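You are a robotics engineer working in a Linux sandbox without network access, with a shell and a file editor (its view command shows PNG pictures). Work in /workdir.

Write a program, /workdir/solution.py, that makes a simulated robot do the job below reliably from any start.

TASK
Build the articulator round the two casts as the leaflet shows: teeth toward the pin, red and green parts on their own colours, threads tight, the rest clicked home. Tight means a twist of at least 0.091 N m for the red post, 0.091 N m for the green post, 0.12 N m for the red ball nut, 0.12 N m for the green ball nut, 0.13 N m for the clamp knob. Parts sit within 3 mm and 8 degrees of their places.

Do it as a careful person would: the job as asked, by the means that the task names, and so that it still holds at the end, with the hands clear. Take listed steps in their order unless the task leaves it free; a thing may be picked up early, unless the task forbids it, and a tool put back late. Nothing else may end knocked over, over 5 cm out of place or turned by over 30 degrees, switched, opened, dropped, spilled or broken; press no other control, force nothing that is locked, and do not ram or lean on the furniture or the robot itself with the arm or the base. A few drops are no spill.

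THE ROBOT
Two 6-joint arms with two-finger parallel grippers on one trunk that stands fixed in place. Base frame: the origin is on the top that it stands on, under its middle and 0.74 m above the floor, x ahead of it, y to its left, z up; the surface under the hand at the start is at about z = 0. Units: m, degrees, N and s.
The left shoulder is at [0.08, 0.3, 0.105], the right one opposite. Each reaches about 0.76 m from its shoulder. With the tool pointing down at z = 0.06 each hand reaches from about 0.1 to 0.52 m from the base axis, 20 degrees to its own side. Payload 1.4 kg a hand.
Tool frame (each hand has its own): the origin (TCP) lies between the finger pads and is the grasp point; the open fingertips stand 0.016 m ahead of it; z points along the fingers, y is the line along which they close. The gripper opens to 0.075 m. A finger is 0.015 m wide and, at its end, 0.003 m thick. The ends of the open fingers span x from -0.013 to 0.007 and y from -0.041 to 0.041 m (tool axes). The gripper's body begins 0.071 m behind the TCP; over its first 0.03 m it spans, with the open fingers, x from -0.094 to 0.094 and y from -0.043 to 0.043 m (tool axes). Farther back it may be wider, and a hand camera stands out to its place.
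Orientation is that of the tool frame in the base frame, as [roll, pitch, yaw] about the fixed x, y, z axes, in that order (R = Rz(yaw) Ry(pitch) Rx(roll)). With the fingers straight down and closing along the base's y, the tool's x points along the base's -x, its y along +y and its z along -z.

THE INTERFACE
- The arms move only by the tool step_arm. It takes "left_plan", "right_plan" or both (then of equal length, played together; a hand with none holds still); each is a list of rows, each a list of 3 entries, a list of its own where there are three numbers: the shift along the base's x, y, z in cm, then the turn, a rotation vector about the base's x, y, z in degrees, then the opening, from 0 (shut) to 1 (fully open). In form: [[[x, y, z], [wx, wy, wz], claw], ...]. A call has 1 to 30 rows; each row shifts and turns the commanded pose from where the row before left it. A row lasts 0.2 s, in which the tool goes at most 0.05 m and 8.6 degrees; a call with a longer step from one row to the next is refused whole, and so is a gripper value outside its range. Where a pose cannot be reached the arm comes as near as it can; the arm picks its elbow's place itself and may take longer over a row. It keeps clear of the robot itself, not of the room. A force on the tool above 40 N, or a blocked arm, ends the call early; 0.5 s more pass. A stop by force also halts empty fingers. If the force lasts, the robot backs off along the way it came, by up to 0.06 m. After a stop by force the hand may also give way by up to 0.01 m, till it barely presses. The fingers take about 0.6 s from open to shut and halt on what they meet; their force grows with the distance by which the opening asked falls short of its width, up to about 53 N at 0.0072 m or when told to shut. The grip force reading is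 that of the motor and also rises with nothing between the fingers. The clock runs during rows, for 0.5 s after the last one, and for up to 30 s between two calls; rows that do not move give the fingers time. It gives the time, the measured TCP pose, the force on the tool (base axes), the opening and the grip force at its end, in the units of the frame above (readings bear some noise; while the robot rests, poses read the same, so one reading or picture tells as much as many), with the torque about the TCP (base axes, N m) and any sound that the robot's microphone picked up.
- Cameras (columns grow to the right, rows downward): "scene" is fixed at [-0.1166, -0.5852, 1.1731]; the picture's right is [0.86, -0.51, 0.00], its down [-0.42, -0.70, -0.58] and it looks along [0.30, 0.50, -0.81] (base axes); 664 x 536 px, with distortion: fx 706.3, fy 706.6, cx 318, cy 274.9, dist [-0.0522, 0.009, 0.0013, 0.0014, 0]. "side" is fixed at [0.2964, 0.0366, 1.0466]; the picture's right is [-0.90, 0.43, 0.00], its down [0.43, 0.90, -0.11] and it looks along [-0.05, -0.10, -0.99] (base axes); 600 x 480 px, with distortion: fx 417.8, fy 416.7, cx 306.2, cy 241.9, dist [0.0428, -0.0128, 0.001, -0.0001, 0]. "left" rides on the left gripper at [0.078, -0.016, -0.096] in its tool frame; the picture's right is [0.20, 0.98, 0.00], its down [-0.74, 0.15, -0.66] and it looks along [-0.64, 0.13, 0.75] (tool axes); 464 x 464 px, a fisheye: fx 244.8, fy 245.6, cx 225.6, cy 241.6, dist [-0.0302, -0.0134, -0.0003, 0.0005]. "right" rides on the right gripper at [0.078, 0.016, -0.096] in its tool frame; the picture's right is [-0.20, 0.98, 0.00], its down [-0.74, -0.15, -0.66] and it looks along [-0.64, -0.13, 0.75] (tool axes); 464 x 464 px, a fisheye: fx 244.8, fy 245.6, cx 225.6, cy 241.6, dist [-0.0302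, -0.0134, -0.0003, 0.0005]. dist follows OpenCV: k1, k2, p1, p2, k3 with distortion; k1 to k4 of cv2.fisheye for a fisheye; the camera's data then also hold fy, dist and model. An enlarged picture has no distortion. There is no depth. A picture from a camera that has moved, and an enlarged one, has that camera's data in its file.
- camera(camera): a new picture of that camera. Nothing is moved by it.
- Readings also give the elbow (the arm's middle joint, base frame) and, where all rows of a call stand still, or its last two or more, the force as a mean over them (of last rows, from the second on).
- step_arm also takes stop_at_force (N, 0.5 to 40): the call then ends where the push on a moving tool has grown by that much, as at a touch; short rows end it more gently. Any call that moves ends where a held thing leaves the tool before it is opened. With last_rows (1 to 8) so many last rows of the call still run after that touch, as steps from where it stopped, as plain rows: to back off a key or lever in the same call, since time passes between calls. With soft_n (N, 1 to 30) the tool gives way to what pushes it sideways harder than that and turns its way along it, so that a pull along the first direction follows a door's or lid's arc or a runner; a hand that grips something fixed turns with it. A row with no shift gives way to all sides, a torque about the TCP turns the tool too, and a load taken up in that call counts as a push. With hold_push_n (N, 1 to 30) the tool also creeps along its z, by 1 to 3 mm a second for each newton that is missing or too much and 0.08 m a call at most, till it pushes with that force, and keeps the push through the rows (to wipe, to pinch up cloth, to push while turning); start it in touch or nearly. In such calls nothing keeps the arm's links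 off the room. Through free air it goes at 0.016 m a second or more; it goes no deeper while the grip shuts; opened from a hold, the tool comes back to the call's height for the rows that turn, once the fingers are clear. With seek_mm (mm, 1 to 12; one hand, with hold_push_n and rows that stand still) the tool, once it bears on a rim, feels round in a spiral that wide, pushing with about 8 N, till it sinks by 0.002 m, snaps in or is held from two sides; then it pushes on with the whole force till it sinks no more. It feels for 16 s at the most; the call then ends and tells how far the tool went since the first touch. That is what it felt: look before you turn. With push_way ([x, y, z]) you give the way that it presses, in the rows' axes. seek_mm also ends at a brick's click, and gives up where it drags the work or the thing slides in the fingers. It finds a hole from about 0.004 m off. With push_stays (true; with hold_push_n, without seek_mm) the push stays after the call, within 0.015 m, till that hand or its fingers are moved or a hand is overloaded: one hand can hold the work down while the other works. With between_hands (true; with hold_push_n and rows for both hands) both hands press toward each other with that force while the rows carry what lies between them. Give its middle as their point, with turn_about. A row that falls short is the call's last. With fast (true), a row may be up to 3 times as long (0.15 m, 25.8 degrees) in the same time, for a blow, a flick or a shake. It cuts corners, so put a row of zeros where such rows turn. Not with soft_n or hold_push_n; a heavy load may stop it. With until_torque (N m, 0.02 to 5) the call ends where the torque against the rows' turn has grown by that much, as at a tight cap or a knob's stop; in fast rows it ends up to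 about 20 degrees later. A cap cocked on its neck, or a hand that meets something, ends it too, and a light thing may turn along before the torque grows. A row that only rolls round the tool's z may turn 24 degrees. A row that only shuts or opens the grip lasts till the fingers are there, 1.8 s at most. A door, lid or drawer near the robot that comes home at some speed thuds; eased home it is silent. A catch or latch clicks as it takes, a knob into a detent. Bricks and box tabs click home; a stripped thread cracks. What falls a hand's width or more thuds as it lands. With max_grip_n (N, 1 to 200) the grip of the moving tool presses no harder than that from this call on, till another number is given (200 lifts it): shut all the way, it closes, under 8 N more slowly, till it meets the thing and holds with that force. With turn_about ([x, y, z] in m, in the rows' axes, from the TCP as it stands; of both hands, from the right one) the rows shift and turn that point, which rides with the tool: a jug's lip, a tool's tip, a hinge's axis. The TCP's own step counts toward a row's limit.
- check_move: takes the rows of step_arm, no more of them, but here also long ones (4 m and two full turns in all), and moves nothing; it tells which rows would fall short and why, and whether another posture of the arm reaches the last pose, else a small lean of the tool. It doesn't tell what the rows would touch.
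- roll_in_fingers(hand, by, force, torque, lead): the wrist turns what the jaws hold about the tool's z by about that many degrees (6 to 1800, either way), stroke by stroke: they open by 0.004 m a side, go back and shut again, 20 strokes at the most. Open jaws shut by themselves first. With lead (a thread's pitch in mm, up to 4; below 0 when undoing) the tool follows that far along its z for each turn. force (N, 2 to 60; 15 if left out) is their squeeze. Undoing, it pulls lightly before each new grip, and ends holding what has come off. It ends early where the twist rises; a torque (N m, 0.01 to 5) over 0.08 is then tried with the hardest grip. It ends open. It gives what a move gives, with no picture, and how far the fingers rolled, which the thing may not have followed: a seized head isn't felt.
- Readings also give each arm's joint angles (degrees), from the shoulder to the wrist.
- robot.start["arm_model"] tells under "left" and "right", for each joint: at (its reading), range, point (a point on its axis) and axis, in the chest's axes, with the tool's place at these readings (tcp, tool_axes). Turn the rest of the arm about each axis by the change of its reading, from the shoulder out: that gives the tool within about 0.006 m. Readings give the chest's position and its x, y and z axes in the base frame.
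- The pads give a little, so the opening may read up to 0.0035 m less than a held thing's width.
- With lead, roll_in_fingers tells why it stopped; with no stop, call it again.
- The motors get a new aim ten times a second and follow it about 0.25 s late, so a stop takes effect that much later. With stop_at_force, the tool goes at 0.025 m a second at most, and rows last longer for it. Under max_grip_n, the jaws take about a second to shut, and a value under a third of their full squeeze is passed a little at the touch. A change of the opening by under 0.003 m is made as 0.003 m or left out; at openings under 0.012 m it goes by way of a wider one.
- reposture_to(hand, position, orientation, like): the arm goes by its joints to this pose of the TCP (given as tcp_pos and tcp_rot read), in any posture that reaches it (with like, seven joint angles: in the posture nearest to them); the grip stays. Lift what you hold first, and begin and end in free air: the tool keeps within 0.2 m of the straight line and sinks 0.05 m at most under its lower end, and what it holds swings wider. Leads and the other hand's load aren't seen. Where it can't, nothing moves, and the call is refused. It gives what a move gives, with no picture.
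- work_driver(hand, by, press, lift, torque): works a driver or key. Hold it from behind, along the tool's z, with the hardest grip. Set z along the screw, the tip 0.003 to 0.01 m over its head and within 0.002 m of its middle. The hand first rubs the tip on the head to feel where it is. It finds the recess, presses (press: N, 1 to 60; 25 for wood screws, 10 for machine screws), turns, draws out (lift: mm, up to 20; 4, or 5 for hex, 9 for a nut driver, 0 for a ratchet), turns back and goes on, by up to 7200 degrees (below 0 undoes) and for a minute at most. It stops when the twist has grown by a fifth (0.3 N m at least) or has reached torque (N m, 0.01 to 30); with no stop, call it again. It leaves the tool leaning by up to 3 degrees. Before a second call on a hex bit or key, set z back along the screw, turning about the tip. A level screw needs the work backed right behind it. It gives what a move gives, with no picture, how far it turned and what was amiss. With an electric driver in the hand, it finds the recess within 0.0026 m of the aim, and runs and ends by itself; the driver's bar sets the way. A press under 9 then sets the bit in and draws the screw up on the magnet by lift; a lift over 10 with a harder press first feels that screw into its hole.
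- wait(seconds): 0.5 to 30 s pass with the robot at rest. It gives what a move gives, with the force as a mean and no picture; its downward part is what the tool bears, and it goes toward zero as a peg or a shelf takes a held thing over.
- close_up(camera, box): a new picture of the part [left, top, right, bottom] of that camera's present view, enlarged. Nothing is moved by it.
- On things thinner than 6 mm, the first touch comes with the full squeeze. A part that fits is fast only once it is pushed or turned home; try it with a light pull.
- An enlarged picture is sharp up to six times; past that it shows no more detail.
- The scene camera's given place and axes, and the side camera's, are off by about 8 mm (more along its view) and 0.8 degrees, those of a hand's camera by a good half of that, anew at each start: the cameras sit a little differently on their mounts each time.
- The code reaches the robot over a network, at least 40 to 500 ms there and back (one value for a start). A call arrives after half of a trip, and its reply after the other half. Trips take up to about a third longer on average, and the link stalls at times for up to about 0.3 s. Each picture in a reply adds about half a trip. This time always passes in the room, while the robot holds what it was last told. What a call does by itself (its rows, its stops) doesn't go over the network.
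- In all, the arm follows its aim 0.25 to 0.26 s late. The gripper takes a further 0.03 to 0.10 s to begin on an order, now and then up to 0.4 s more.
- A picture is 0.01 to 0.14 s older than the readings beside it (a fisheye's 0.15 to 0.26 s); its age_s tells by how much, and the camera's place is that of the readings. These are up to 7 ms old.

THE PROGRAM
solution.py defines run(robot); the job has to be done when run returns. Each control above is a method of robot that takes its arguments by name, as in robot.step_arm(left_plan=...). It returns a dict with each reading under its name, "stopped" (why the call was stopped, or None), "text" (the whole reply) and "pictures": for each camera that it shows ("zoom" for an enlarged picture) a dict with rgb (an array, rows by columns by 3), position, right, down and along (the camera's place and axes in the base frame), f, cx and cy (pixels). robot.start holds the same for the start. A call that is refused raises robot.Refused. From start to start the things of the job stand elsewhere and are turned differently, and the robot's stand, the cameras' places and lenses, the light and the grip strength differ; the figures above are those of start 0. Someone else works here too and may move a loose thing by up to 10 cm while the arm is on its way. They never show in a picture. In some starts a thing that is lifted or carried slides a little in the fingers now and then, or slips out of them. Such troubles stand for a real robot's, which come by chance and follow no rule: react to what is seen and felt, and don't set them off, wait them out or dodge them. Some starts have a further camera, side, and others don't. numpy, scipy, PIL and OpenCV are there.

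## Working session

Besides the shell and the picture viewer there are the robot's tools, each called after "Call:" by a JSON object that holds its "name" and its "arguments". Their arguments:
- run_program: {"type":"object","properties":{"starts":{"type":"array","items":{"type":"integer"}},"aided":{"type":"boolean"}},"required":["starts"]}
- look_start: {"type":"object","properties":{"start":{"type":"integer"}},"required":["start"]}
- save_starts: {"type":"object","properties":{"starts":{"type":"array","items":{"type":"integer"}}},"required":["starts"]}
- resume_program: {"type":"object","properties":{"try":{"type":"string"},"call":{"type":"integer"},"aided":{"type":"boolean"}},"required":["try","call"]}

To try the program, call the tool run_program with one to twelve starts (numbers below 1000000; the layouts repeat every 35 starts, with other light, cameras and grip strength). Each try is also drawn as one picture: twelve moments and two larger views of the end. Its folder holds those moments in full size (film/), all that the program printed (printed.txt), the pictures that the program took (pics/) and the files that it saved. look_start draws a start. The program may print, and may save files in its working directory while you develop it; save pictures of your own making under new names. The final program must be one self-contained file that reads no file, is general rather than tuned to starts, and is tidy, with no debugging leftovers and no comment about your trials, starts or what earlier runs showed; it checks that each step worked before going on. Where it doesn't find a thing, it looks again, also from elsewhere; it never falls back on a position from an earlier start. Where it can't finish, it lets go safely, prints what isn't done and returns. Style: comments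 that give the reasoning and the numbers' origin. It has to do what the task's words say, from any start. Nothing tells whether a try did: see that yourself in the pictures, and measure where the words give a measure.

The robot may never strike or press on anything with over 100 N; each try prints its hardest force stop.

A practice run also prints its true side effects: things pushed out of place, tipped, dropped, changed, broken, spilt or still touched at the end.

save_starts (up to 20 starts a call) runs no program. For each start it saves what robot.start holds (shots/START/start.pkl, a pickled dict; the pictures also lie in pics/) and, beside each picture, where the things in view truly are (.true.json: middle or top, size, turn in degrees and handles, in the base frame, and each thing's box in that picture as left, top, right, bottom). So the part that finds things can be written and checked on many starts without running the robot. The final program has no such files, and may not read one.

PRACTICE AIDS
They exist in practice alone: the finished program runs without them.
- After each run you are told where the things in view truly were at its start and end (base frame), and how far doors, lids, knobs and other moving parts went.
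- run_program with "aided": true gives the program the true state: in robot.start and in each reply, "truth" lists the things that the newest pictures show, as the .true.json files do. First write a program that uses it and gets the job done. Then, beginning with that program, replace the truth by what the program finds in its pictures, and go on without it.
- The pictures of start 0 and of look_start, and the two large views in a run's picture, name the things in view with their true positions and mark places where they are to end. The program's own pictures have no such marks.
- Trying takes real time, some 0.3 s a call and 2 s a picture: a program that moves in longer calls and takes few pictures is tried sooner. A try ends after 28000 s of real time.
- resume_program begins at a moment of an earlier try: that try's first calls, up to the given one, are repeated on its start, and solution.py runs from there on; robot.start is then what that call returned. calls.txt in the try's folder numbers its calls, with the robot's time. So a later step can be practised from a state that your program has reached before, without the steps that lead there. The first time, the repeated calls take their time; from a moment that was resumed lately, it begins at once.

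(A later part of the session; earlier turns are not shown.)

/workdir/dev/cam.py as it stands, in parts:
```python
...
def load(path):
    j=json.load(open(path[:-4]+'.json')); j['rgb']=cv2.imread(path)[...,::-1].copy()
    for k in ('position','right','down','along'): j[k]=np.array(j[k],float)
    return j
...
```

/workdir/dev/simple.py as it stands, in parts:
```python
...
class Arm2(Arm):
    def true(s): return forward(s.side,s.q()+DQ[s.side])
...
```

```bash
cd /workdir; cat src/40_view.py src/44_camera.py src/50_arm.py
```

```text
# ======================================================================================
# Pictures, and fitting shapes to them by their edges.
# ======================================================================================

def ramp(value, low, high):
    return np.clip((value - low) / (high - low), 0, 1)


def sample(image, u, v):
    """Bilinear samples of an image at two equally shaped 2-D arrays of pixel places."""
    return cv2.remap(image, u.astype(np.float32), v.astype(np.float32), cv2.INTER_LINEAR,
                     borderMode=cv2.BORDER_REPLICATE)


def neutral_colour(rgb):
    """The colour that this camera gives to grey: the bench fills most of a whole picture."""
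    pixels = rgb.reshape(-1, 3)[::7].astype(float)
    pixels = pixels[pixels.mean(1) > np.percentile(pixels.mean(1), 55)]
    return np.median(pixels / pixels.mean(1, keepdims=True), 0)


class View:
    """A picture without distortion. It is of use till its camera is next moved."""

    def __init__(self, rgb, focal, centre, camera, neutral):
        self.focal, self.centre, self.camera = focal, np.asarray(centre, float), camera
        self.size = np.array(rgb.shape[1::-1])
        self.image = cv2.GaussianBlur(rgb.astype(np.float32), (0, 0), 0.7) / np.float32(neutral)
        self.maps = {}

    @property
    def T(self):
        return self.camera.T

    def project(self, points):
        local = apply(inv(self.T), points)
        return self.centre + self.focal * local[..., :2] / np.maximum(local[..., 2:], 1e-3)

    def rays(self, pixels):
        """Directions through pixels, scaled to unit depth."""
        flat = (np.asarray(pixels) - self.centre) / self.focal
        return np.concatenate([flat, np.ones_like(flat[..., :1])], -1) @ self.T[:3, :3].T

    def on_level(self, pixels, z):
        rays, eye = self.rays(pixels), self.T[:3, 3]
        return eye + rays * ((z - eye[2]) / np.minimum(rays[..., 2:], -1e-6))

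    def shows(self, pixels, border=3):
        return ((pixels >= border) & (pixels < self.size - 1 - border)).all(-1)

    def likeness(self, colour):
        """How well each pixel suits a colour class, from 0 to 1."""
        if "hsv" not in self.maps:
            hue, saturation, value = cv2.split(cv2.cvtColor(self.image, cv2.COLOR_RGB2HSV))
            # Grain gives dark pixels a false colour, so their saturation counts for less.
            self.maps["hsv"] = hue, saturation * value / (value + 10), value
        if colour not in self.maps:
            hue, saturation, value = self.maps["hsv"]
            if colour in PAINTS:
                middle, width, least = PAINTS[colour]
                off = np.abs((hue - middle + 180) % 360 - 180)
                like = ramp(off, 1.5 * width, 0.8 * width) * ramp(saturation, 0.7 * least, 1.3 * least)
            elif colour == BLACK:                       # it may shine nearly as bright as the bench
                like = ramp(saturation, 0.34, 0.18) * ramp(value / np.percentile(value[::4, ::4], 80), 1.0, 0.65)
            elif colour in (WHITE, STEEL):              # the thin shadow beside a part is much darker
                like = ramp(saturation, 0.34, 0.18) * ramp(value / (cv2.blur(value, (31, 31)) + 1), 0.33, 0.55)
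            else:
                like = np.ones_like(hue)
            self.maps[colour] = like.astype(np.float32)
        return self.maps[colour]

    def steps(self, colour, lone, shrink):
        """For a coarse search: 16 maps, one for each direction, of how well a place suits an edge that
        has the colour in that direction and, if lone, not in the other. They are shrunk by a factor."""
        def shrunk(image):
            return cv2.resize(image, None, fx=1 / shrink, fy=1 / shrink, interpolation=cv2.INTER_AREA)
        if ("slopes", shrink) not in self.maps:
            image = shrunk(self.image)
            du, dv = (cv2.Sobel(image, -1, 1 - k, k) / 4 / (image.mean(2, keepdims=True) + 30) for k in (0, 1))
            uu, uv, vv = (du * du).sum(2), (du * dv).sum(2), (dv * dv).sum(2)
            squares = [c * c * uu + 2 * c * s * uv + s * s * vv for c, s in circle(1, 16)[:8].tolist()]
            self.maps["slopes", shrink] = [square / (square + 0.09 ** 2) * ramp(square / (uu + vv + 1e-9), 0.6, 0.9)
                                           for square in squares]
        if (colour, lone, shrink) not in self.maps:
            like, maps = shrunk(self.likeness(colour)), []
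            for k, (c, s) in enumerate(circle(1.6, 16)):
                ahead, behind = (cv2.warpAffine(like, np.array([[1, 0, -g * c], [0, 1, -g * s]]), like.shape[::-1])
                                 for g in (1, -1))
                suits = self.maps["slopes", shrink][k % 8] * (0.15 + 0.85 * ahead)
                if lone and colour in PAINTS:
                    suits *= 1 - 0.7 * behind
                maps.append(cv2.GaussianBlur(cv2.dilate(suits, np.ones((3, 3))), (3, 3), 0.8))
            self.maps[colour, lone, shrink] = (np.array(maps) * 255).astype(np.uint8)
        return self.maps[colour, lone, shrink]


def first_hit(bodies, eye, rays):
    """Depth, colour class and body number of what each ray meets first."""
    depth = np.full(len(rays), np.inf)
    colour, number = np.full(len(rays), NONE), np.full(len(rays), -1)
    directions = unit(rays)
    for n, body in enumerate(bodies):
        T, shape = body.T, body.shape
        middle = apply(T, shape.middle) - eye
        near = np.flatnonzero(middle @ middle - (directions @ middle) ** 2 < shape.radius ** 2)
        if len(near):
            t, piece = shape.cast((eye - T[:3, 3]) @ T[:3, :3], rays[near] @ T[:3, :3])
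            nearer = t < depth[near]
            which = near[nearer]
            depth[which], colour[which], number[which] = t[nearer], shape.colours[piece[nearer]], n
    return depth, colour, number


class Edges:
    """Samples, a few pixels apart, of the edges of one body that a view should show."""

    BESIDE = 2.5                                        # px: past the blur of an edge

    def __init__(self, view, body, bodies, spacing=5.0):
        self.view, self.body = view, body
        T, camera = body.T, view.T
        eye = camera[:3, 3]
        points, tangents = body.shape.outline((eye - T[:3, 3]) @ T[:3, :3])
        world = apply(T, points)
        pixels = view.project(world)
        along = view.project(world + tangents @ T[:3, :3].T * EDGE_STEP * MM) - pixels
        length = np.linalg.norm(along, axis=1)
        depth = (world - eye) @ camera[:3, 2]
        keep = np.diff(np.floor(np.cumsum(np.minimum(length, spacing)) / spacing), prepend=0) > 0
        keep = np.flatnonzero(keep & view.shows(pixels) & (depth > 0.02))
        met = first_hit(bodies, eye, view.rays(pixels[keep]))[0]
        keep = keep[met > depth[keep] - 0.7 * MM]
        self.points, self.pixels = points[keep], pixels[keep]
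        self.normals = unit(along[keep][:, ::-1] * (1, -1))
        beside = np.r_[self.pixels - self.BESIDE * self.normals, self.pixels + self.BESIDE * self.normals]
        met, colour, number = (a.reshape(2, -1) for a in first_hit(bodies, eye, view.rays(beside)))
        self.colours = colour
        # Where only the shading changes, the light may well hide the edge.
        self.plain = (colour[0] != colour[1]) | (np.abs(np.diff(np.minimum(met, 9), axis=0)[0]) > 6 * MM)

    def slide(self, shifts, shrink):
        """How well the edges suit the picture when moved by each of the shifts (in shrunk pixels)."""
        painted = np.isin(self.colours, list(PAINTS)) * 2 + (self.colours > ANY)
        side = (painted[1] >= painted[0]).astype(int)
        colours, lone = np.maximum(self.colours[side, np.arange(len(side))], ANY), self.colours[0] != self.colours[1]
        toward = self.normals * (2 * side - 1)[:, None]
        direction = np.round(np.arctan2(toward[:, 1], toward[:, 0]) * 8 / math.pi).astype(int) % 16
        places = np.round((self.pixels + 0.5) / shrink - 0.5).astype(int)
        weight, total = np.where(self.plain, 1.0, 0.25).astype(np.float32), np.zeros(len(shifts), np.float32)
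        for colour, alone in set(zip(colours.tolist(), lone.tolist())):
            rows, maps = (colours == colour) & (lone == alone), self.view.steps(colour, alone, shrink)
            u, v = ((places[rows, k, None] + shifts[:, k]).clip(0, maps.shape[2 - k] - 1) for k in (0, 1))
            total += weight[rows] @ maps[direction[rows, None], v, u]
        return total / (255 * max(weight.sum(), 1))

    def measure(self, reach):
        """Keeps the three best steps in the picture along each normal, within reach pixels."""
        view, count = self.view, len(self.points)
        if not count:
            self.offsets = self.quality = np.zeros((0, 3))
            return
        steps = np.arange(-reach - 2, reach + 3)
        u, v = (self.pixels[:, k, None] + self.normals[:, k, None] * steps for k in (0, 1))
        du, dv = -1.5 * self.normals[:, 1:], 1.5 * self.normals[:, :1]
        before, profile, after = (sample(view.image, u + k * du, v + k * dv) for k in (-1, 0, 1))
        sideways = np.linalg.norm(after - before, axis=2)[:, 1:-1] * 2 / 3
        profile = (before + profile + after) / 3
        slope = np.linalg.norm(profile[:, 2:] - profile[:, :-2], axis=2)
        contrast = slope / (profile[:, 1:-1].mean(2) + 30)
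        quality = contrast ** 2 / (contrast ** 2 + 0.09 ** 2)       # grain alone gives about 0.03
        quality *= ramp(sideways / (slope + 1e-6), 1.0, 0.45)
        u, v = u[:, 1:-1], v[:, 1:-1]
        for side, sign in ((0, -1), (1, 1)):
            du, dv = (sign * self.BESIDE * self.normals[:, k, None] for k in (0, 1))
            own, other = self.colours[side], self.colours[1 - side]
            for colour in set(own.tolist()) - {NONE, ANY}:
                rows = own == colour
                quality[rows] *= 0.15 + 0.85 * sample(view.likeness(colour), (u + du)[rows], (v + dv)[rows])
                rows &= other == NONE
                if colour in PAINTS and rows.any():                 # an outline has that paint on one side only
                    quality[rows] *= 1 - 0.7 * sample(view.likeness(colour), (u - du)[rows], (v - dv)[rows])
        left, here, right = slope[:, :-2], slope[:, 1:-1], slope[:, 2:]
        quality = quality[:, 1:-1] * ((here >= left) & (here > right))
        offsets = steps[2:-2] + 0.5 * (right - left) / np.maximum(2 * here - left - right, 1e-6)
        best = np.argsort(-quality * np.exp(-0.5 * (steps[2:-2] / reach) ** 2), 1)[:, :3]
        self.quality = np.take_along_axis(quality, best, 1)
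        self.offsets = np.take_along_axis(offsets, best, 1).clip(-reach - 1, reach + 1)

    def misses(self, tolerance):
        """For the present poses: world points, their misses in pixels, and how far to trust these."""
        world = apply(self.body.T, self.points)
        moved = ((self.view.project(world) - self.pixels) * self.normals).sum(1)
        misses = self.offsets - moved[:, None]
        trust = self.quality / (1 + (misses / tolerance) ** 2) ** 2
        best = trust.argmax(1)[:, None]
        return world, np.take_along_axis(misses, best, 1)[:, 0], np.take_along_axis(trust, best, 1)[:, 0]

    def support(self, tolerance=2.0):
        """How much of the edges that must show was found, and how much there is of them."""
        weight = np.where(self.plain, 1.0, 0.25)
        return weight @ self.misses(tolerance)[2], weight.sum()

    def equations(self, tolerance):
        """Normal equations for a twist of the body against the camera."""
        world, miss, trust = self.misses(tolerance)
        camera = self.view.T
        local = apply(inv(camera), world)
        scale = self.view.focal / local[:, 2]
        across = (self.normals * local[:, :2]).sum(1) / local[:, 2]
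        gradient = (np.c_[self.normals, -across] * scale[:, None]) @ camera[:3, :3].T
        rows = np.c_[gradient, np.cross(world, gradient)]
        # Rounded corners and the shapes' own errors are alike all along an edge, so a sample counts as
        # good to a pixel or 0.25 mm at best, and no body for more than 60 samples.
        weight = trust * np.where(self.plain, 1, 0.6)
        weight /= max(1, weight.sum() / 60) * np.maximum(max(1, 0.5 * tolerance), 0.25 * MM * scale) ** 2
        return (rows.T * weight) @ rows, (rows.T * weight) @ miss


def square_of(reach, step=1):
    line = np.arange(-(reach // step), reach // step + 1) * step
    return np.stack(np.meshgrid(line, line), -1).reshape(-1, 2)


def catch(belief, view, body, bodies):
    """Evidence of where in the picture a body is, from sliding its edges as far as it is in doubt."""
    edges = Edges(view, body, bodies, 8.0)
    if len(edges.points) < 8:
        return []
    middle, camera = apply(body.T, edges.points.mean(0)), view.T
    local = apply(inv(camera), middle)
    gradient = np.c_[np.eye(2), -local[:2] / local[2]] @ camera[:3, :3].T * view.focal / local[2]
    doubt = gradient @ belief.doubt(body, view.camera, middle)[:3, :3] @ gradient.T + np.eye(2)
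    reach = 3.5 * math.sqrt(np.linalg.eigvalsh(doubt)[1])
    if reach < 9:
        return []
    shrink = int(np.clip(round(0.6 * MM * view.focal / local[2]), 2, 4))
    shifts = square_of(min(int(reach / shrink), 70))
    far = ((shifts @ np.linalg.inv(doubt)) * shifts).sum(1) * shrink ** 2
    shifts, far = shifts[far < 16], far[far < 16]
    shift = shifts[np.argmax(edges.slide(shifts, shrink) - 0.004 * far)] * shrink
    rows = np.c_[gradient, np.cross(middle, gradient)] @ (belief.twists(body) - belief.twists(view.camera))
    return [(rows, np.eye(2) / shrink ** 2, shift / shrink ** 2)]


def fit(belief, views, sought, others=(), reach=10):
    """Proposes the belief that lays the edges of the sought bodies on those in the views; others only
    hide them. Returns for each the share of its edges that was found, and the number of samples."""
    bodies = list(sought) + [body for body in others if body not in sought]
    belief.propose([item for view in views for body in sought for item in catch(belief, view, body, bodies)])
    reaches = [reach]
    while reaches[-1] > 4:
        reaches.append(max(4, reaches[-1] // 2))
    for reach in reaches + [3]:
        sets = [Edges(view, body, bodies, 5.0 if reach < 10 else 7.0) for view in views for body in sought]
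        for edges in sets:
            edges.measure(reach)
        for tolerance in np.array([0.8, 0.55, 0.4, 0.4]) * reach:
            belief.propose([(belief.twists(edges.body) - belief.twists(edges.view.camera),
                             *edges.equations(tolerance)) for edges in sets if len(edges.points)])
    totals = {body: sum(np.array(edges.support()) for edges in sets if edges.body is body) for body in sought}
    return {body: (found / max(count, 1), count) for body, (found, count) in totals.items()}


def picture_pose(picture):
    u, _, v = np.linalg.svd(np.c_[picture["right"], picture["down"], picture["along"]])
    return pose(picture["position"], u @ v)


class Camera(Node):
    """Takes enlarged pictures, which have no distortion, of given places."""

    def __init__(self, robot, belief, name, wrist=None):
        picture = robot.start["pictures"][name]
        T = picture_pose(picture)
        super().__init__(T if wrist is None else inv(forward(name, wrist.reading)) @ T, wrist)
        self.robot, self.belief, self.name, self.lens, self.given = robot, belief, name, picture, self.value
        # The task puts a fixed camera 8 mm and 0.8 degrees off, and a hand's by a good half of that.
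        belief.add(self, np.repeat([8 * MM, 0.8 * DEG], 3) * (1.0 if wrist is None else 0.6))
        self.size = np.array(picture["rgb"].shape[1::-1])
        self.neutral = neutral_colour(picture["rgb"])

    def pixels(self, flat):
        """Where the whole picture shows the directions (x, y, 1), to a pixel or two."""
        lens, radius = self.lens, np.maximum(np.linalg.norm(flat, axis=-1, keepdims=True), 1e-9)
        bent = np.arctan(radius) if lens.get("model") == "fisheye" else radius
        k1, k2 = lens.get("dist", (0, 0))[:2]
        return (lens["cx"], lens["cy"]) + lens["f"] * flat / radius * bent * (1 + k1 * bent ** 2 + k2 * bent ** 4)

    def sees(self, points, border=8):
        local = apply(inv(self.T), points)
        pixels = self.pixels(local[..., :2] / np.maximum(local[..., 2:], 1e-3))
        return (local[..., 2] > 0.02) & ((pixels > border) & (pixels < self.size - border)).all(-1)

    def look(self, points, margin=0.0):
        """An enlarged picture of those of the points that are in view, or None."""
        points = np.reshape(points, (-1, 3))
        local = apply(inv(self.T), points[self.sees(points, 0)])
        if not len(local):
            return None
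        flat, room = local[:, :2] / local[:, 2:], margin / local[:, 2:]
        low, high = (flat - room).min(0), (flat + room).max(0)
        half = self.size * max(((high - low) / self.size).max(), 1 / (6 * self.lens["f"])) / 2
        # The picture is the rectangle round the box's straightened corners, so the box is the one
        # that fits inside the corners of the rectangle that is wanted.
        corners = self.pixels((low + high) / 2 + half * np.array([[[-1, -1], [1, -1]], [[-1, 1], [1, 1]]]))
        box = np.r_[np.maximum([corners[:, 0, 0].max(), corners[0, :, 1].max()], 0),
                    np.minimum([corners[:, 1, 0].min(), corners[1, :, 1].min()], self.size - 1)].round()
        if (box[2:] - box[:2]).min() < 12:
            return None
        picture = self.robot.close_up(camera=self.name, box=box.astype(int).tolist())["pictures"]["zoom"]
        if self.parent is not None:                     # the arm creeps, and the picture has the newest reading
            self.belief.move_arm(self.parent, inverse(self.name, picture_pose(picture) @ inv(self.given)))
        return View(picture["rgb"], picture["f"], (picture["cx"], picture["cy"]), self, self.neutral)


# ======================================================================================
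# Moving an arm. Joint angles are true ones, as believed, unless they are called readings.
# ======================================================================================

FULL_OPENING = 0.075
# A sliding joint trails its aim by this much, as logged over many free moves (give or take 0.2 degrees).
LAG = np.array([0.4, 0.85, 1.0, 0.82, 0.84, 1.0]) * DEG


def read_pose(reply, side):
    return pose(reply[side + "_tcp_pos"], Rotation.from_euler("xyz", reply[side + "_tcp_rot"], degrees=True).as_matrix())


def joint_line(a, b, step=2 * DEG):
    return np.linspace(a, b, 2 + int(np.abs(b - a).max() / step))


class Arm:
    def __init__(self, robot, belief, side):
        self.robot, self.belief, self.side = robot, belief, side
        self.aim = read_pose(robot.start, side)         # the commanded pose, which the rows count from
        self.wrist = Wrist(side, inverse(side, self.aim))
        belief.add(self.wrist, Wrist.SPREAD)
        self.camera = Camera(robot, belief, side, self.wrist)
        self.fingers = [Body(finger(way), np.eye(4), self.wrist) for way in (-1, 1)]
        self.opening, self.load = FULL_OPENING, None
        self.note(robot.start)

    def note(self, reply):
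        self.reply, self.width = reply, reply[self.side + "_gripper_width"]
        self.force = np.array(reply[self.side + "_wrist_force"])
        self.belief.move_arm(self.wrist, inverse(self.side, read_pose(reply, self.side)))
        for body, way in zip(self.fingers, (-1, 1)):
            body.value = pose(Y * way * self.width / 2)

    def reading_for(self, q):
        return q - self.wrist.error(q - self.wrist.error(q))

    def send(self, aims, **options):
        """Plays one row for each of the joint aims. Tells whether all of them were carried out."""
        rows = []
        for q in aims:
            T = forward(self.side, np.clip(q, JOINT_LOW, JOINT_HIGH))
            step = difference(T, self.aim)
            count = 1 + int(max(np.linalg.norm(step[:3]) / 0.048, np.linalg.norm(step[3:]) / (8.4 * DEG)))
            rows += [[(step[:3] * 100 / count).tolist(), (step[3:] / DEG / count).tolist(),
                      self.opening / FULL_OPENING]] * count
            self.aim = T
        for first in range(0, len(rows), 30):
            self.note(self.robot.step_arm(**{self.side + "_plan": rows[first:first + 30]}, **options))
            if self.reply["stopped"] or "out of reach" in self.reply["text"]:
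                return False
        return True

    def follow(self, path, speed=0.04, **options):
        """Moves along a dense joint path, speed metres a row at most and gently at both ends."""
        readings = np.array([self.wrist.reading] + [self.reading_for(q) for q in path[1:]])
        poses = [forward(self.side, q) for q in readings]
        steps = np.array([difference(b, a) for a, b in zip(poses, poses[1:])])
        lengths = np.maximum(np.linalg.norm(steps[:, :3], axis=1), 0.3 * np.linalg.norm(steps[:, 3:], axis=1)) + 1e-9
        gone = np.cumsum(lengths) - lengths / 2
        rows = np.r_[0, np.cumsum(lengths / np.minimum(speed, 0.004 + 0.7 * np.minimum(gone, lengths.sum() - gone)))]
        times = np.linspace(0, rows[-1], 2 + int(rows[-1]))
        readings = np.stack([np.interp(times, rows, column) for column in readings.T], 1)
        aims, way = [], np.zeros(6)
        for before, after in zip(readings, readings[1:]):
            way = np.where(np.abs(after - before) > 0.02 * DEG, np.sign(after - before), way)
            aims.append(after + LAG * way)
        return self.send(aims + aims[-1:], **options)

    def line_to(self, T):
        """The joint path that takes the tool straight to T."""
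        start = self.wrist.T
        step = difference(T, start)
        count = 2 + int(max(np.linalg.norm(step[:3]) / (3 * MM), np.linalg.norm(step[3:]) / (2 * DEG)))
        return inverse(self.side, np.array([nudged(start, step * share) for share in np.linspace(0, 1, count)]))

    def creep(self, turns):
        """Turns joints by small angles, watching the readings; the others are left at rest."""
        goal = self.wrist.reading + turns
        for _ in range(6):
            miss = (goal - self.wrist.reading) * (turns != 0)
            way = np.sign(miss) * (np.abs(miss) > 0.05 * DEG)
            lead = inverse(self.side, self.aim) - self.wrist.reading
            if not way.any():
                break
            # A joint that is already being dragged the right way follows further; any other is led
            # a little short, since taking an overshoot back is the harder thing.
            lead = np.where(lead * way > 0.6 * LAG, lead + 0.03 * DEG * way, 0.75 * LAG * way)
            self.send([self.wrist.reading + (lead + miss) * (way != 0)] * 2)
        self.relax()

    def relax(self):
        self.send([self.wrist.reading])

    def set_grip(self, opening, **options):
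        self.opening = min(opening, FULL_OPENING)
        return self.send([inverse(self.side, self.aim)], **options)
```

```bash
cd /workdir; cat dev/exp.py; cat solution.py; cat dev/dbg.py dev/ds.py dev/lay1.py dev/build.py
```

```text
from ds import *
import cam as C,time
np.set_printoptions(precision=1,suppress=True,linewidth=200)
def down(p,yaw=0,tilt=0): return pose(p,rot(Z*yaw*DEG)@TOOL_DOWN@rot(Y*tilt*DEG))
def extra(r):
    for l in r['text'].split('\n'):
        if not any(l.startswith(x) for x in('clock','left_','right_','chest')) and 'joints allow' not in l: print('   >>',l[:400])
class Exp:
    def __init__(s,robot):
        s.robot=robot;s.b=Belief();s.arms={k:Arm(robot,s.b,k) for k in SIDES};s.parts={};s.n=0;s.ims=[]
        for t in robot.start['truth']:
            n=t['name']
            if n in s.parts: n+='2'
            sh=B[t['name']]();b=Body(sh,truepose(t,sh));s.parts[n]=b;s.b.add(b,[.002,.002,.0001,.002,.002,.02])
        t=[t for t in robot.start['truth'] if t['name']=='red post'][0];g=s.parts['guide pin'].T[:3,3]-s.parts['red post'].T[:3,3]
        r=Body(rack(),pose([*t['centre'][:2],0],rot(Z*math.atan2(g[1],g[0]))));s.parts['rack']=r;s.b.add(r,[.002,.002,.0001,.002,.002,.02])
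        s.F=s.parts['lower articulator frame']
    def bodies(s): return list(s.parts.values())+[f for a in s.arms.values() for f in a.fingers]
    def see(s,a,sought,pts=None,margin=0.012,keep=False):
        if pts is None: pts=np.vstack([apply(b.T,b.shape.hull) for b in sought])
        v=a.camera.look(pts,margin)
        if v is None: print('not in view');return
        r=fit(s.b,[v],sought,s.bodies());su=s.b.surprise()
        print('  see',[('%.2f/%d'%x) for x in r.values()],'su %.1f'%su)
        if keep: s.ims.append(overlay(v,sought,s.bodies(),1))
        if min(x[0] for x in r.values())>0.25: s.b.accept()
        else: s.b.reject();print('  REJECT')
    def fingers(s,a):
        s.see(a,a.fingers,apply(a.wrist.T,[[0.0065,k*(a.width/2+d),z] for k in(-1,1) for d,z in((0,.016),(.016,-.035))]))
    def go(s,a,T,line=True,**k):
        q=inverse(a.side,T);assert joint_room(q)>0,q/DEG
        if not a.follow(a.line_to(T) if line else joint_line(a.wrist.q,q),**k): extra(a.reply)
        s.show(a,'go',T)
    def show(s,a,tag,T=None):
        t=a.wrist.T;print(tag,'t=%.0f'%a.reply['clock'],'p',t[:3,3]/MM,'' if T is None else 'err %s %s'%(difference(t,T)[:3]/MM,difference(t,T)[3:]/DEG),'F',a.force,'w %.1f'%(a.width/MM))
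    def grab(s,a,b,**k):
        a.set_grip(0,**k);s.b.hand_over(b,a.wrist);s.b.loosen(b,[.001,.003,.0007,.03,.02,.03]);a.load=b
        m=apply(b.T,[0,0,apply(inv(b.T),a.wrist.T[:3,3])[2]]);y=a.wrist.T[:3,1]
        s.b.state(b,m,y,(a.wrist.T[:3,3]-m)@y,.0005,a.wrist);s.show(a,'grab')
    def drop(s,a,w,parent=None):
        a.set_grip(w);s.b.hand_over(a.load,parent);a.load=None
    def truth(s,name):
        for c in('side','scene'):
            for t in s.robot.camera(camera=c)['truth']:
                if t['name']==name: print('  TRUE',name,np.array(t['centre'])*1000,t['yaw'],t['tilt'],np.array(t['foot_top_z'])*1000);return t
    def snap(s,p,r=0.05,cam='scene'):
        c=s.robot.start['pictures'][cam];u=C.project(c,np.array(p));h=r*c['f']/np.linalg.norm(np.array(p)-c['position'])
        s.ims.append(s.robot.close_up(camera=cam,box=[int(u[0]-h),int(u[1]-h),int(u[0]+h),int(u[1]+h)])['pictures']['zoom']['rgb'][...,::-1])
    def solve(s,a,point,goal,turn=None):
        J=jacobian(a.side,a.wrist.q);Jp=J[:3]+np.cross(J[3:].T,point-a.wrist.T[:3,3]).T
        cols=[1,3,4]+([5] if turn is not None else []);A=Jp[:,cols];y=goal-point
        if turn is not None: A=np.vstack([A,J[5,cols]]);y=np.r_[y,turn]
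        d=np.zeros(6);d[cols]=np.linalg.solve(A,y);return d
    def save(s):
        if s.ims: sheet(s.ims,4,'sheet.png',size=400)
import sys; sys.path.insert(0,'/workdir/dev')
from exp import *
def run(robot):
  e=Exp(robot)
  try:
    a=e.arms['right'];F=e.F;P=e.parts['red post']
    e.go(a,down([.25,-.12,.15],30),False);e.fingers(a);e.see(a,[F]);e.see(a,[e.parts['rack'],P,e.parts['green post']])
    a.set_grip(.03);p=P.T[:3,3]
    e.go(a,down([p[0],p[1],0.12],30));e.see(a,[P,e.parts['green post']],keep=True);p=P.T[:3,3]
    e.go(a,down([p[0],p[1],0.06],30),speed=.012);e.see(a,[P])
    print('post in tool',apply(inv(a.wrist.T),apply(P.T,[0,0,.05]))/MM)
    d=e.solve(a,a.wrist.T[:3,3],apply(P.T,[0,0,.05]));print(d/DEG);d[1]=0;a.creep(d);e.show(a,'crept')
    e.grab(a,P);e.go(a,shifted(a.wrist.T,Z*.04),speed=.012);e.see(a,[P],keep=True);print('post in tool',apply(P.value,[0,0,.05])/MM,P.value[:3,2]/DEG)
    S=F.T@pose([-.05,.056,.027]);R=down([0,0,0],45)[:3,:3];R=swing(R@P.value[:3,2],Z)@R
    T=pose(S[:3,3]-R@P.value[:3,3],R)
    e.go(a,shifted(T,Z*.025));e.see(a,[F]);e.go(a,shifted(T,Z*.006),speed=.008)
    for i in range(3):
        S=F.T@pose([-.05,.056,.027])
        e.see(a,[P,F],np.r_[apply(P.T,P.shape.hull),[S[:3,3]]],0.02,keep=i>0);S=F.T@pose([-.05,.056,.027])
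        d=e.solve(a,P.T[:3,3],S[:3,3]);print('rel',(P.T[:3,3]-S[:3,3])/MM,'tilt',P.T[:3,2]/DEG,'d',(d/DEG).round(2).tolist(),'doubt',np.sqrt(np.diag(e.b.doubt(P,F)))[:3]/MM*10)
        if abs(d[3:]).max()<0.1*DEG or i==2: break
        d[1]=0;a.creep(d)
    e.snap(S[:3,3]);e.truth('red post')
    k=d[1]/(P.T[2,3]-S[2,3]);q=a.wrist.reading.copy()
    for depth in (0.002,0.005,0.009):
        qq=q.copy();qq[1]+=d[1]+depth*k+LAG[1];a.send(np.linspace(inverse('right',a.aim),qq,5)[1:]);e.show(a,'down');extra(a.reply);e.truth('red post')
    e.snap(S[:3,3])
    def tr():
        r=robot.camera(camera='scene')['truth'];return [(np.array(t['centre'])*1000,t['yaw']) for t in r if t['name'] in('red post','lower articulator frame')]
    def lead(): return ((inverse('right',a.aim)-a.wrist.reading)/DEG).round(2).tolist()
    e.b.hand_over(P,F);P.value=pose([-.05,.056,.02]);e.b.add(P,[.0001,.0001,.001,.002,.002,.01])
    a.set_grip(.03);e.see(a,[P,F],np.r_[apply(P.T,P.shape.hull),[S[:3,3]]],0.02)
    c=P.T[:3,3]+Z*.052;yaws=np.arange(-200,260,2.);Q=inverse('right',np.array([down(c,y)@pose([.002,0,0]) for y in yaws]))
    k=np.nanargmin(abs(Q[:,5])+abs(yaws-45)*.001);ys=lambda j:np.interp(-j,-Q[k-55:k+55,5]/DEG,yaws[k-55:k+55]);y0,y1=ys(-95),ys(95);print(y0,y1)
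    def aims(ya,yb,n):
        R=np.array([a.reading_for(q) for q in inverse('right',np.array([down(c,y)@pose([.002,0,0]) for y in np.linspace(ya,yb,n+1)]))])
        return R[1:]+LAG*np.sign(np.diff(R,axis=0))
    def play(parts,**k):
        rows=[]
        for qs,o in parts:
            for q in qs:
                T=forward('right',q);d=difference(T,a.aim);a.aim=T;rows.append([(d[:3]*100).tolist(),(d[3:]/DEG).tolist(),o/.075])
        t0=time.time();c0=a.reply['clock'];a.opening=o;a.note(robot.step_arm(right_plan=rows,fast=True,**k));print('  real %.1f sim %.1f'%(time.time()-t0,a.reply['clock']-c0),end=' ');extra(a.reply)
    a.follow(inverse('right',np.array([down(c,y)@pose([.002,0,0]) for y in np.linspace(45,y0,40)])))
    for i in range(7):
        f,b=aims(y0,y1,12),aims(y1,y0,10);here=inverse('right',a.aim)
        play([([here]*3,0.008),(list(f)+[f[-1]],0.008),([f[-1]]*2,.03),(b,.03)]);c[2]-=.0005
        e.see(a,[P,F],np.r_[apply(P.T,P.shape.hull),[S[:3,3]]],0.02);print('post in tool',apply(inv(a.wrist.T),apply(P.T,[0,0,.05]))/MM,'gap %.2f'%(P.value[2,3]/MM-16),tr());e.b.loosen(P,[0,0,.001,0,0,0]);e.b.loosen(F,[.001,.001,0,0,0,.01])
    a.set_grip(0);y=y0
    for i in range(22):
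        st=15 if i<1 or abs(a.reply['right_torque'][2])<0.25 else 3
        play([(aims(y,y-st,3),0)]);y-=st;print('%.0f'%(y0-y),'M',a.reply['right_torque'],'F',a.force,lead(),tr())
        if a.reply['stopped'] or y<y1: break
    a.set_grip(.04);e.go(a,down([.2,-.13,.13],30),False);e.go(a,down([.2,-.13,.05],30))
    q=a.wrist.reading;r=robot.reposture_to(hand='right',position=a.reply['right_tcp_pos'],orientation=a.reply['right_tcp_rot']);extra(r);c0=a.reply['clock'];a.aim=read_pose(a.reply,'right');a.note(r);print('reposture',a.reply['clock']-c0,(a.wrist.reading-q)/DEG,a.force,a.reply['right_torque'])
    a.set_grip(0);e.go(a,down([.2,-.13,.02],30),speed=.01);L=[]
    for dz in list(np.arange(-1,-40,-4))+list(np.arange(-32,4,8)):
        a.send([a.reading_for(inverse('right',down([.2,-.13,.016+dz*MM],30)))]*3);print(dz,a.wrist.T[:3,3]/MM,a.reply['right_mean force'],a.reply['right_torque'],lead());L.append((inverse('right',a.aim),a.wrist.reading,a.reply['right_mean force'],a.reply['right_torque']))
        if a.reply['stopped'] or a.force[2]>32: break
    pickle.dump(L,open('press.pkl','wb'))
  finally: e.save()
from core import *
import pickle,core
np.set_printoptions(precision=2,suppress=True,linewidth=200)
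DQ={'left':np.array([-1.1,-0.3,1.2,-2.3,-0.8,4.0])*DEG,'right':np.array([-0.45,0.3,1.2,-0.1,1.1,2.7])*DEG}
def mkview(p,cam=None,neutral=None):
    return View(p['rgb'],p['f'],(p['cx'],p['cy']),cam or Node(picture_pose(p)),neutral_colour(p['rgb']) if neutral is None else neutral)
def overlay(view,sought,others=(),scale=2,text=None):
    im=cv2.resize(np.clip(255*(view.image.clip(0,255)/255)**0.8,0,255).astype(np.uint8)[...,::-1],None,fx=scale,fy=scale,interpolation=cv2.INTER_CUBIC)
    bodies=list(sought)+[b for b in others if b not in sought]
    for b in sought:
        e=Edges(view,b,bodies,4.0);e.measure(3)
        if not len(e.points): continue
        tr=e.misses(2.0)[2]
        for p,t,pl in zip(e.pixels,tr,e.plain):
            c=(0,255,0) if t>0.4 else ((0,0,255) if pl else (0,200,255))
            cv2.circle(im,tuple(int(round(x*8)) for x in (p+0.5)*scale-0.5),8,c,-1,cv2.LINE_AA,3)
    if text: cv2.putText(im,text,(3,16),0,0.55,(0,0,0),3);cv2.putText(im,text,(3,16),0,0.55,(255,255,255),1)
    return im
def sheet(ims,cols,path='/workdir/tmp/m.png',size=None):
    if size: ims=[cv2.resize(i,None,fx=size/max(i.shape[:2]),fy=size/max(i.shape[:2]),interpolation=cv2.INTER_AREA) for i in ims]
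    h=max(i.shape[0] for i in ims);w=max(i.shape[1] for i in ims)
    ims=[cv2.copyMakeBorder(i,0,h-i.shape[0],0,w-i.shape[1],0) for i in ims]
    while len(ims)%cols: ims.append(ims[0]*0)
    cv2.imwrite(path,np.vstack([np.hstack(ims[i:i+cols]) for i in range(0,len(ims),cols)]))
def nominal_mount(side):
    g=1 if side=='right' else -1
    u,_,v=np.linalg.svd(np.array([[-g*0.2029,0.9792,0],[-0.7385,-g*0.1531,-0.6567],[-0.643,-g*0.1332,0.7542]]).T)
    return pose([0.0783,g*0.0162,-0.0963],u@v)
# calibrates the logged data sets; saves per-picture camera poses
import sys,time; sys.path.insert(0,'/workdir/dev')
from dbg import *
B={'lower articulator frame':lower_frame,'black mounting plate':black_plate,'yellow lower cast':lower_cast,'blue upper cast':upper_cast,'orange mounting plate':orange_plate,'cross bar':cross_bar,'upper articulator frame':upper_frame,'guide pin':guide_pin,'pin table':pin_table,'red post':lambda **k:post(RED),'green post':lambda **k:post(GREEN,**k),'red ball nut':lambda **k:ball_nut(RED,**k),'green ball nut':lambda **k:ball_nut(GREEN,**k),'clamp knob':clamp_knob,'joint cap':joint_cap,'support pin':support_pin}
def truepose(t,sh):
    R=rot(Z*t['yaw']*DEG);m=sh.middle.copy();m[2]=t['size'][2]/2
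    T=pose(t['centre'],R)@pose(-m)
    if not t['tilt']: T[2,3]=0.01 if T[2,3]>0.006 else 0
    return T
if __name__=='__main__':
  out=[];ims=[]
  for run in ('011_start28','013_start34','013_start11','013_start24'):
    D=pickle.load(open(f'runs/{run}/parts.pkl','rb'));th,log=D[:2]
    b=Belief();W={};Cm={};bod={}
    for side in SIDES:
        W[side]=Wrist(side,np.zeros(6));W[side].value[:6]=DQ[side];b.add(W[side],Wrist.SPREAD*np.r_[[.5]*6,[1]*9]);Cm[side]=Node(nominal_mount(side),W[side]);b.add(Cm[side],[.004]*3+[.5*DEG]*3)
    for i,t in enumerate(th):
        if t['tilt'] or 'nut' in t['name'] or t['name'] in('guide pin','yellow lower cast','blue upper cast'): continue
        sh=B[t['name']]();bod[i]=Body(sh,truepose(t,sh));b.add(bod[i],[.0004,.0004,.0001,.001,.001,.005])
    for ps in range(2):
      for l in sorted(log,key=lambda l:0 not in l['pics']) if ps==0 else log:
        if not l['pics']: continue
        side=l['side'];w=W[side];p0=list(l['pics'].values())[0]
        b.move_arm(w,inverse(side,picture_pose(p0)@inv(nominal_mount(side))));b.move_arm(w,w.reading)
        for i,p in l['pics'].items():
            if i not in bod: continue
            v=mkview(p,Cm[side],l.get('neutral'));t0=time.time();r=fit(b,[v],[bod[i]],[x for x in bod.values()])[bod[i]];su=b.surprise()
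            if ps==0: print(run,side,th[i]['name'],'%.2f %d su %.1f %.2fs'%(*r,su,time.time()-t0))
            if r[0]>0.35 and su<5: b.accept()
            else: b.reject()
        if ps:
            for i,p in l['pics'].items(): out.append(dict(run=run,t=th[i],pic=p,T=Cm[side].T,cov=b.doubt(Cm[side]),neutral=l.get('neutral'),others=[(th[j]['name'],x.T) for j,x in bod.items() if j!=i]))
    for side in SIDES: print(run,side,W[side].value[:6]/DEG,W[side].value[12:]/DEG,difference(Cm[side].value,nominal_mount(side))/([MM]*3+[DEG]*3))
  pickle.dump(out,open('tmp/ds.pkl','wb'))
import json,glob,sys
for s in sys.argv[1:]:
    th={}
    for f in glob.glob(f'shots/{s}/pics/*.true.json'):
        for t in json.load(open(f))['things']: th[(t['name'],tuple(t['centre']))]=t
    print(s,' | '.join(f"{n} {c[0]*1000:.0f},{c[1]*1000:.0f},{c[2]*1000:.0f} y{t['yaw']:.0f}"+(f" T{t['tilt']}" if t['tilt'] else '') for (n,c),t in sorted(th.items())))
import glob,sys
txt=''.join(open(f).read() for f in sorted(glob.glob('/workdir/src/*.py')))
open('/workdir/dev/core.py','w').write(txt.rstrip('\n')+'\n')
if len(sys.argv)>1 and sys.argv[1]=='final': open('/workdir/solution.py','w').write(txt.rstrip('\n')+'\n')
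```

View /workdir/tmp/leaf.png

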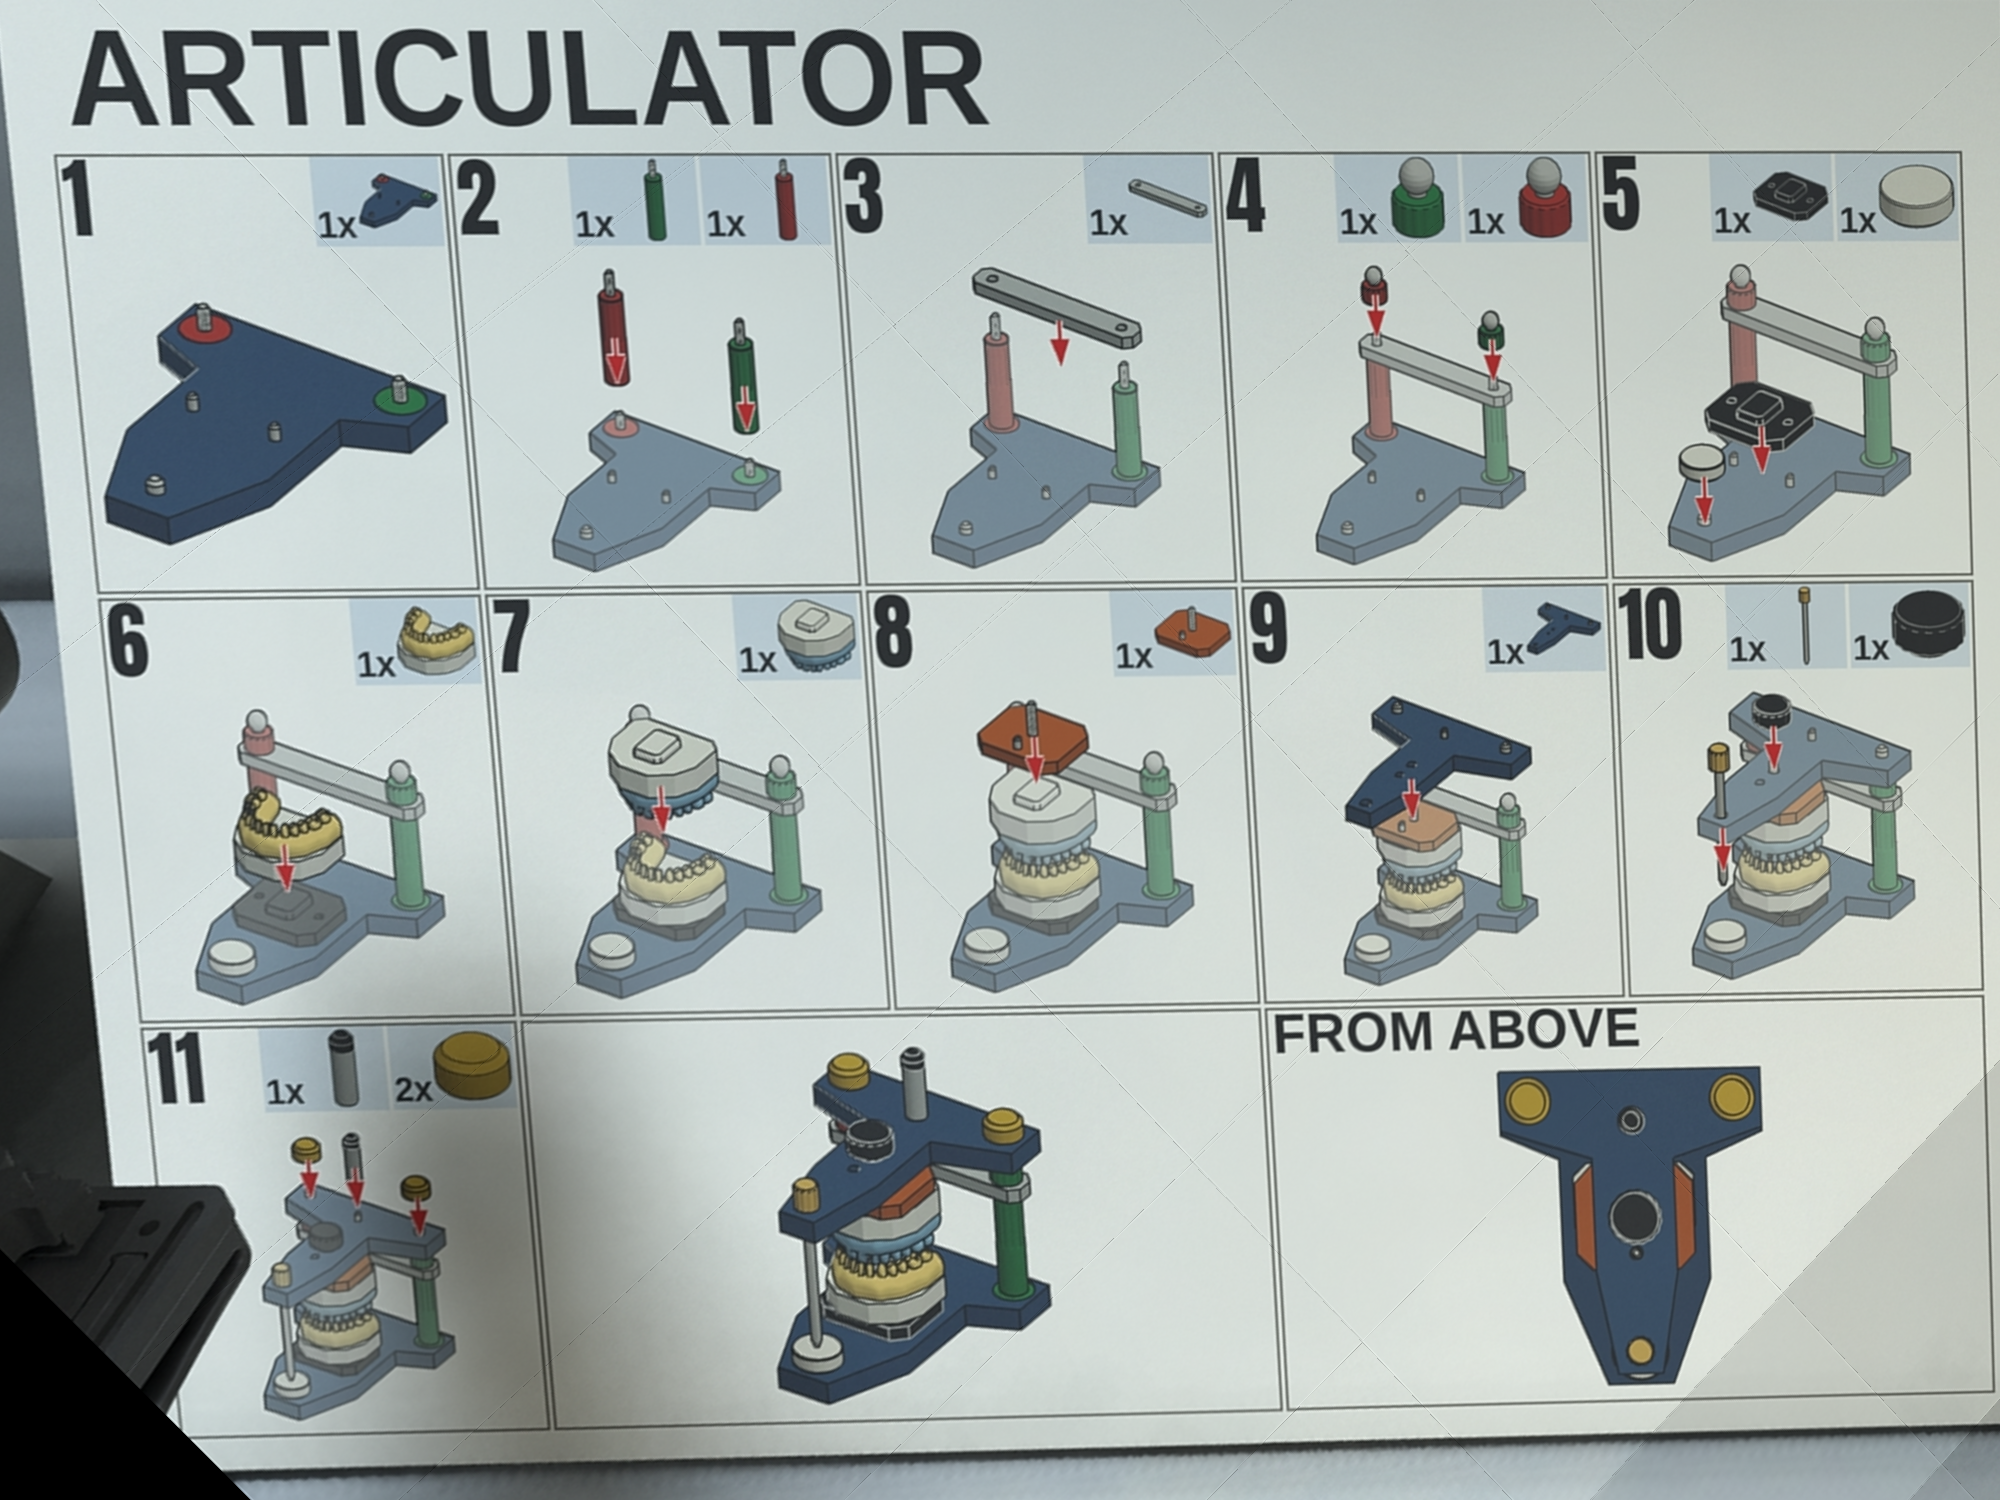

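View /workdir/start0/pics/000_side.png

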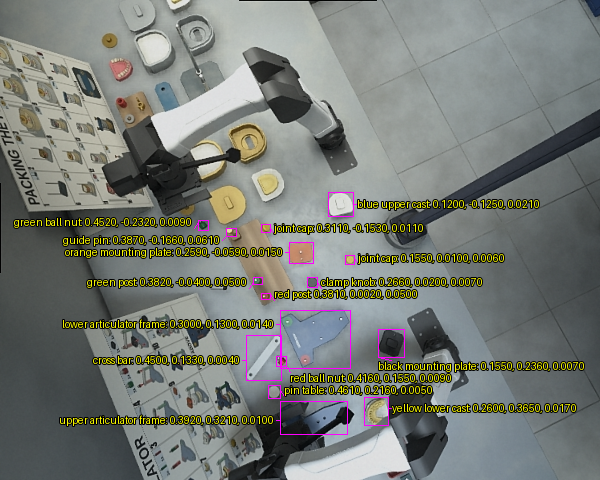

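```bash
cd /workdir; cat > dev/odd.py <<'E'
import json,glob,sys,numpy as np
rest={'lower articulator frame':14,'black mounting plate':7,'yellow lower cast':17,'blue upper cast':21,'orange mounting plate':15,'cross bar':4,'upper articulator frame':10,'guide pin':61,'pin table':5,'red post':50,'green post':50,'red ball nut':9,'green ball nut':9,'clamp knob':7,'joint cap':6,'support pin':6}
ab={'lower articulator frame':'LF','black mounting plate':'BP','yellow lower cast':'LC','blue upper cast':'UC','orange mounting plate':'OP','cross bar':'bar','upper articulator frame':'UF','guide pin':'GP','pin table':'PT','red post':'RP','green post':'GrP','red ball nut':'rn','green ball nut':'gn','clamp knob':'K','joint cap':'cap','support pin':'SP'}
for s in range(35):
    th={}
    for f in glob.glob(f'shots/{s}/pics/*.true.json'):
        for t in json.load(open(f))['things']: th[(t['name'],tuple(t['centre']))]=t
    o=[];far=[]
    for (n,c),t in sorted(th.items()):
        z=c[2]*1000;ti=t['tilt'] or 0
        if n.startswith('lower art'): F='F(%.0f,%.0f,y%.0f)'%(c[0]*1e3,c[1]*1e3,t['yaw'])
        nut='nut' in n
        if abs(z-rest[n])>1.6 or (ti and not(nut and ti==90)) or (nut and not ti): o.append('%s z%.0f T%s'%(ab[n],z,ti))
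        r=min(np.hypot(c[0]-.06,c[1]-g*.3) for g in(-1,1))
        if r>0.47 or r<0.16 or c[0]<0.1: far.append('%s(%.0f,%.0f)'%(ab[n],c[0]*1e3,c[1]*1e3))
    print(s,F,len(th),'|',', '.join(o),'| far:',' '.join(far))
E
python3 dev/odd.py
```

```text
0 F(300,130,y-90) 16 | cap z11 T42 | far: BP(155,236)
1 F(182,37,y-154) 16 | K z16 T6 | far: BP(165,193) bar(437,7) cap(134,-172) OP(33,-125)
2 F(286,50,y-89) 16 | PT z11 T42 | far: bar(470,32) cap(490,-74) PT(488,-23)
3 F(300,-270,y-90) 16 | K z10 T37, rn z8 T108 | far: cap(473,-608) OP(146,-409) PT(59,-468) LC(66,-127)
4 F(271,-75,y-93) 16 |  | far: gn(186,-210) PT(170,-332)
5 F(300,130,y-90) 16 |  | far: cap(490,-7) LC(176,359)
6 F(313,-267,y-91) 16 | cap z6 T180 | far: K(495,-561) OP(185,-289) PT(558,-615) LC(120,-160)
7 F(287,219,y-92) 16 | cap z16 T0, rn z12 T0 | far: BP(158,287) PT(474,9) LC(112,438)
8 F(281,135,y-90) 16 | K z15 T0, rn z19 T90 | far: BP(79,129) PT(471,43)
9 F(276,30,y-91) 16 | K z17 T0, GP z61 T2, cap z16 T0 | far: bar(476,-47)
10 F(276,24,y86) 16 | gn z19 T90 | far: cap(549,-222) OP(95,-156) PT(472,-2) rn(202,-240) LC(182,268)
11 F(310,-80,y-84) 16 | PT z10 T31 | far: bar(459,-12) cap(569,-361) OP(207,-242) PT(456,13) LC(88,136)
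12 F(277,239,y-89) 16 | K z15 T0 | far: cap(64,124)
13 F(330,238,y-93) 16 | K z10 T33 | far: BP(90,497) cap(474,19) LC(177,389)
14 F(273,127,y-92) 16 | rn z19 T90 | far: BP(169,314)
15 F(300,-70,y-90) 16 |  | far: BP(85,162) bar(458,-8) PT(212,-314)
16 F(259,140,y-91) 16 |  | far: cap(481,-16) cap(539,-198) LC(154,301)
17 F(250,30,y-90) 16 |  | far: OP(40,-151)
18 F(329,-79,y-87) 16 | PT z13 T0 | far: BP(88,100) UC(144,-171) cap(164,-339) OP(210,-265) PT(456,-25)
19 F(253,-261,y-79) 16 | rn z17 T90 | far: LC(94,-123)
20 F(218,-23,y-98) 16 |  | far: K(151,-251) OP(54,-137) LC(-14,152)
21 F(285,-73,y-89) 16 | cap z10 T35 | far: OP(166,-304) LC(90,105)
22 F(309,132,y-87) 16 | PT z10 T28 | far: BP(206,256) UC(82,-81) bar(488,-37) LC(159,403)
23 F(250,126,y-4) 16 | rn z17 T90 | far: BP(196,252) K(496,12) rn(494,60)
24 F(210,77,y-102) 16 | rn z17 T90 | far: BP(54,137) K(164,-214) cap(444,16) LC(185,206)
25 F(300,230,y-90) 16 | cap z16 T0 | far: BP(168,290) cap(91,5) OP(89,106)
26 F(302,132,y-101) 16 | K z17 T0 | far: UC(575,-190) gn(471,-36) LC(154,338)
27 F(339,30,y-94) 16 | cap z11 T47 | far: BP(94,160) UC(563,-303) bar(470,55) cap(465,-61)
28 F(300,30,y-90) 16 | gn z12 T72, GP z61 T3, cap z16 T0 | far: UC(159,-215) LC(172,261)
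29 F(300,-70,y-90) 16 | rn z19 T90 | far: bar(456,-46) gn(190,-342) cap(189,-244) LC(132,171)
30 F(303,222,y-87) 16 |  | far: UC(95,91) gn(461,24) cap(141,199) cap(488,91) PT(569,-29)
31 F(265,-19,y-91) 16 | gn z8 T108, cap z16 T0 | far: UC(56,-149)
32 F(300,-270,y-90) 16 |  | far: BP(72,-113) PT(134,-256)
33 F(308,-13,y93) 16 | cap z16 T0 | far: OP(84,-84) LC(13,121)
34 F(258,22,y-91) 16 | GP z61 T2, cap z16 T0, cap z16 T0 | far: UC(74,-126) K(470,-67) PT(583,-227)
```

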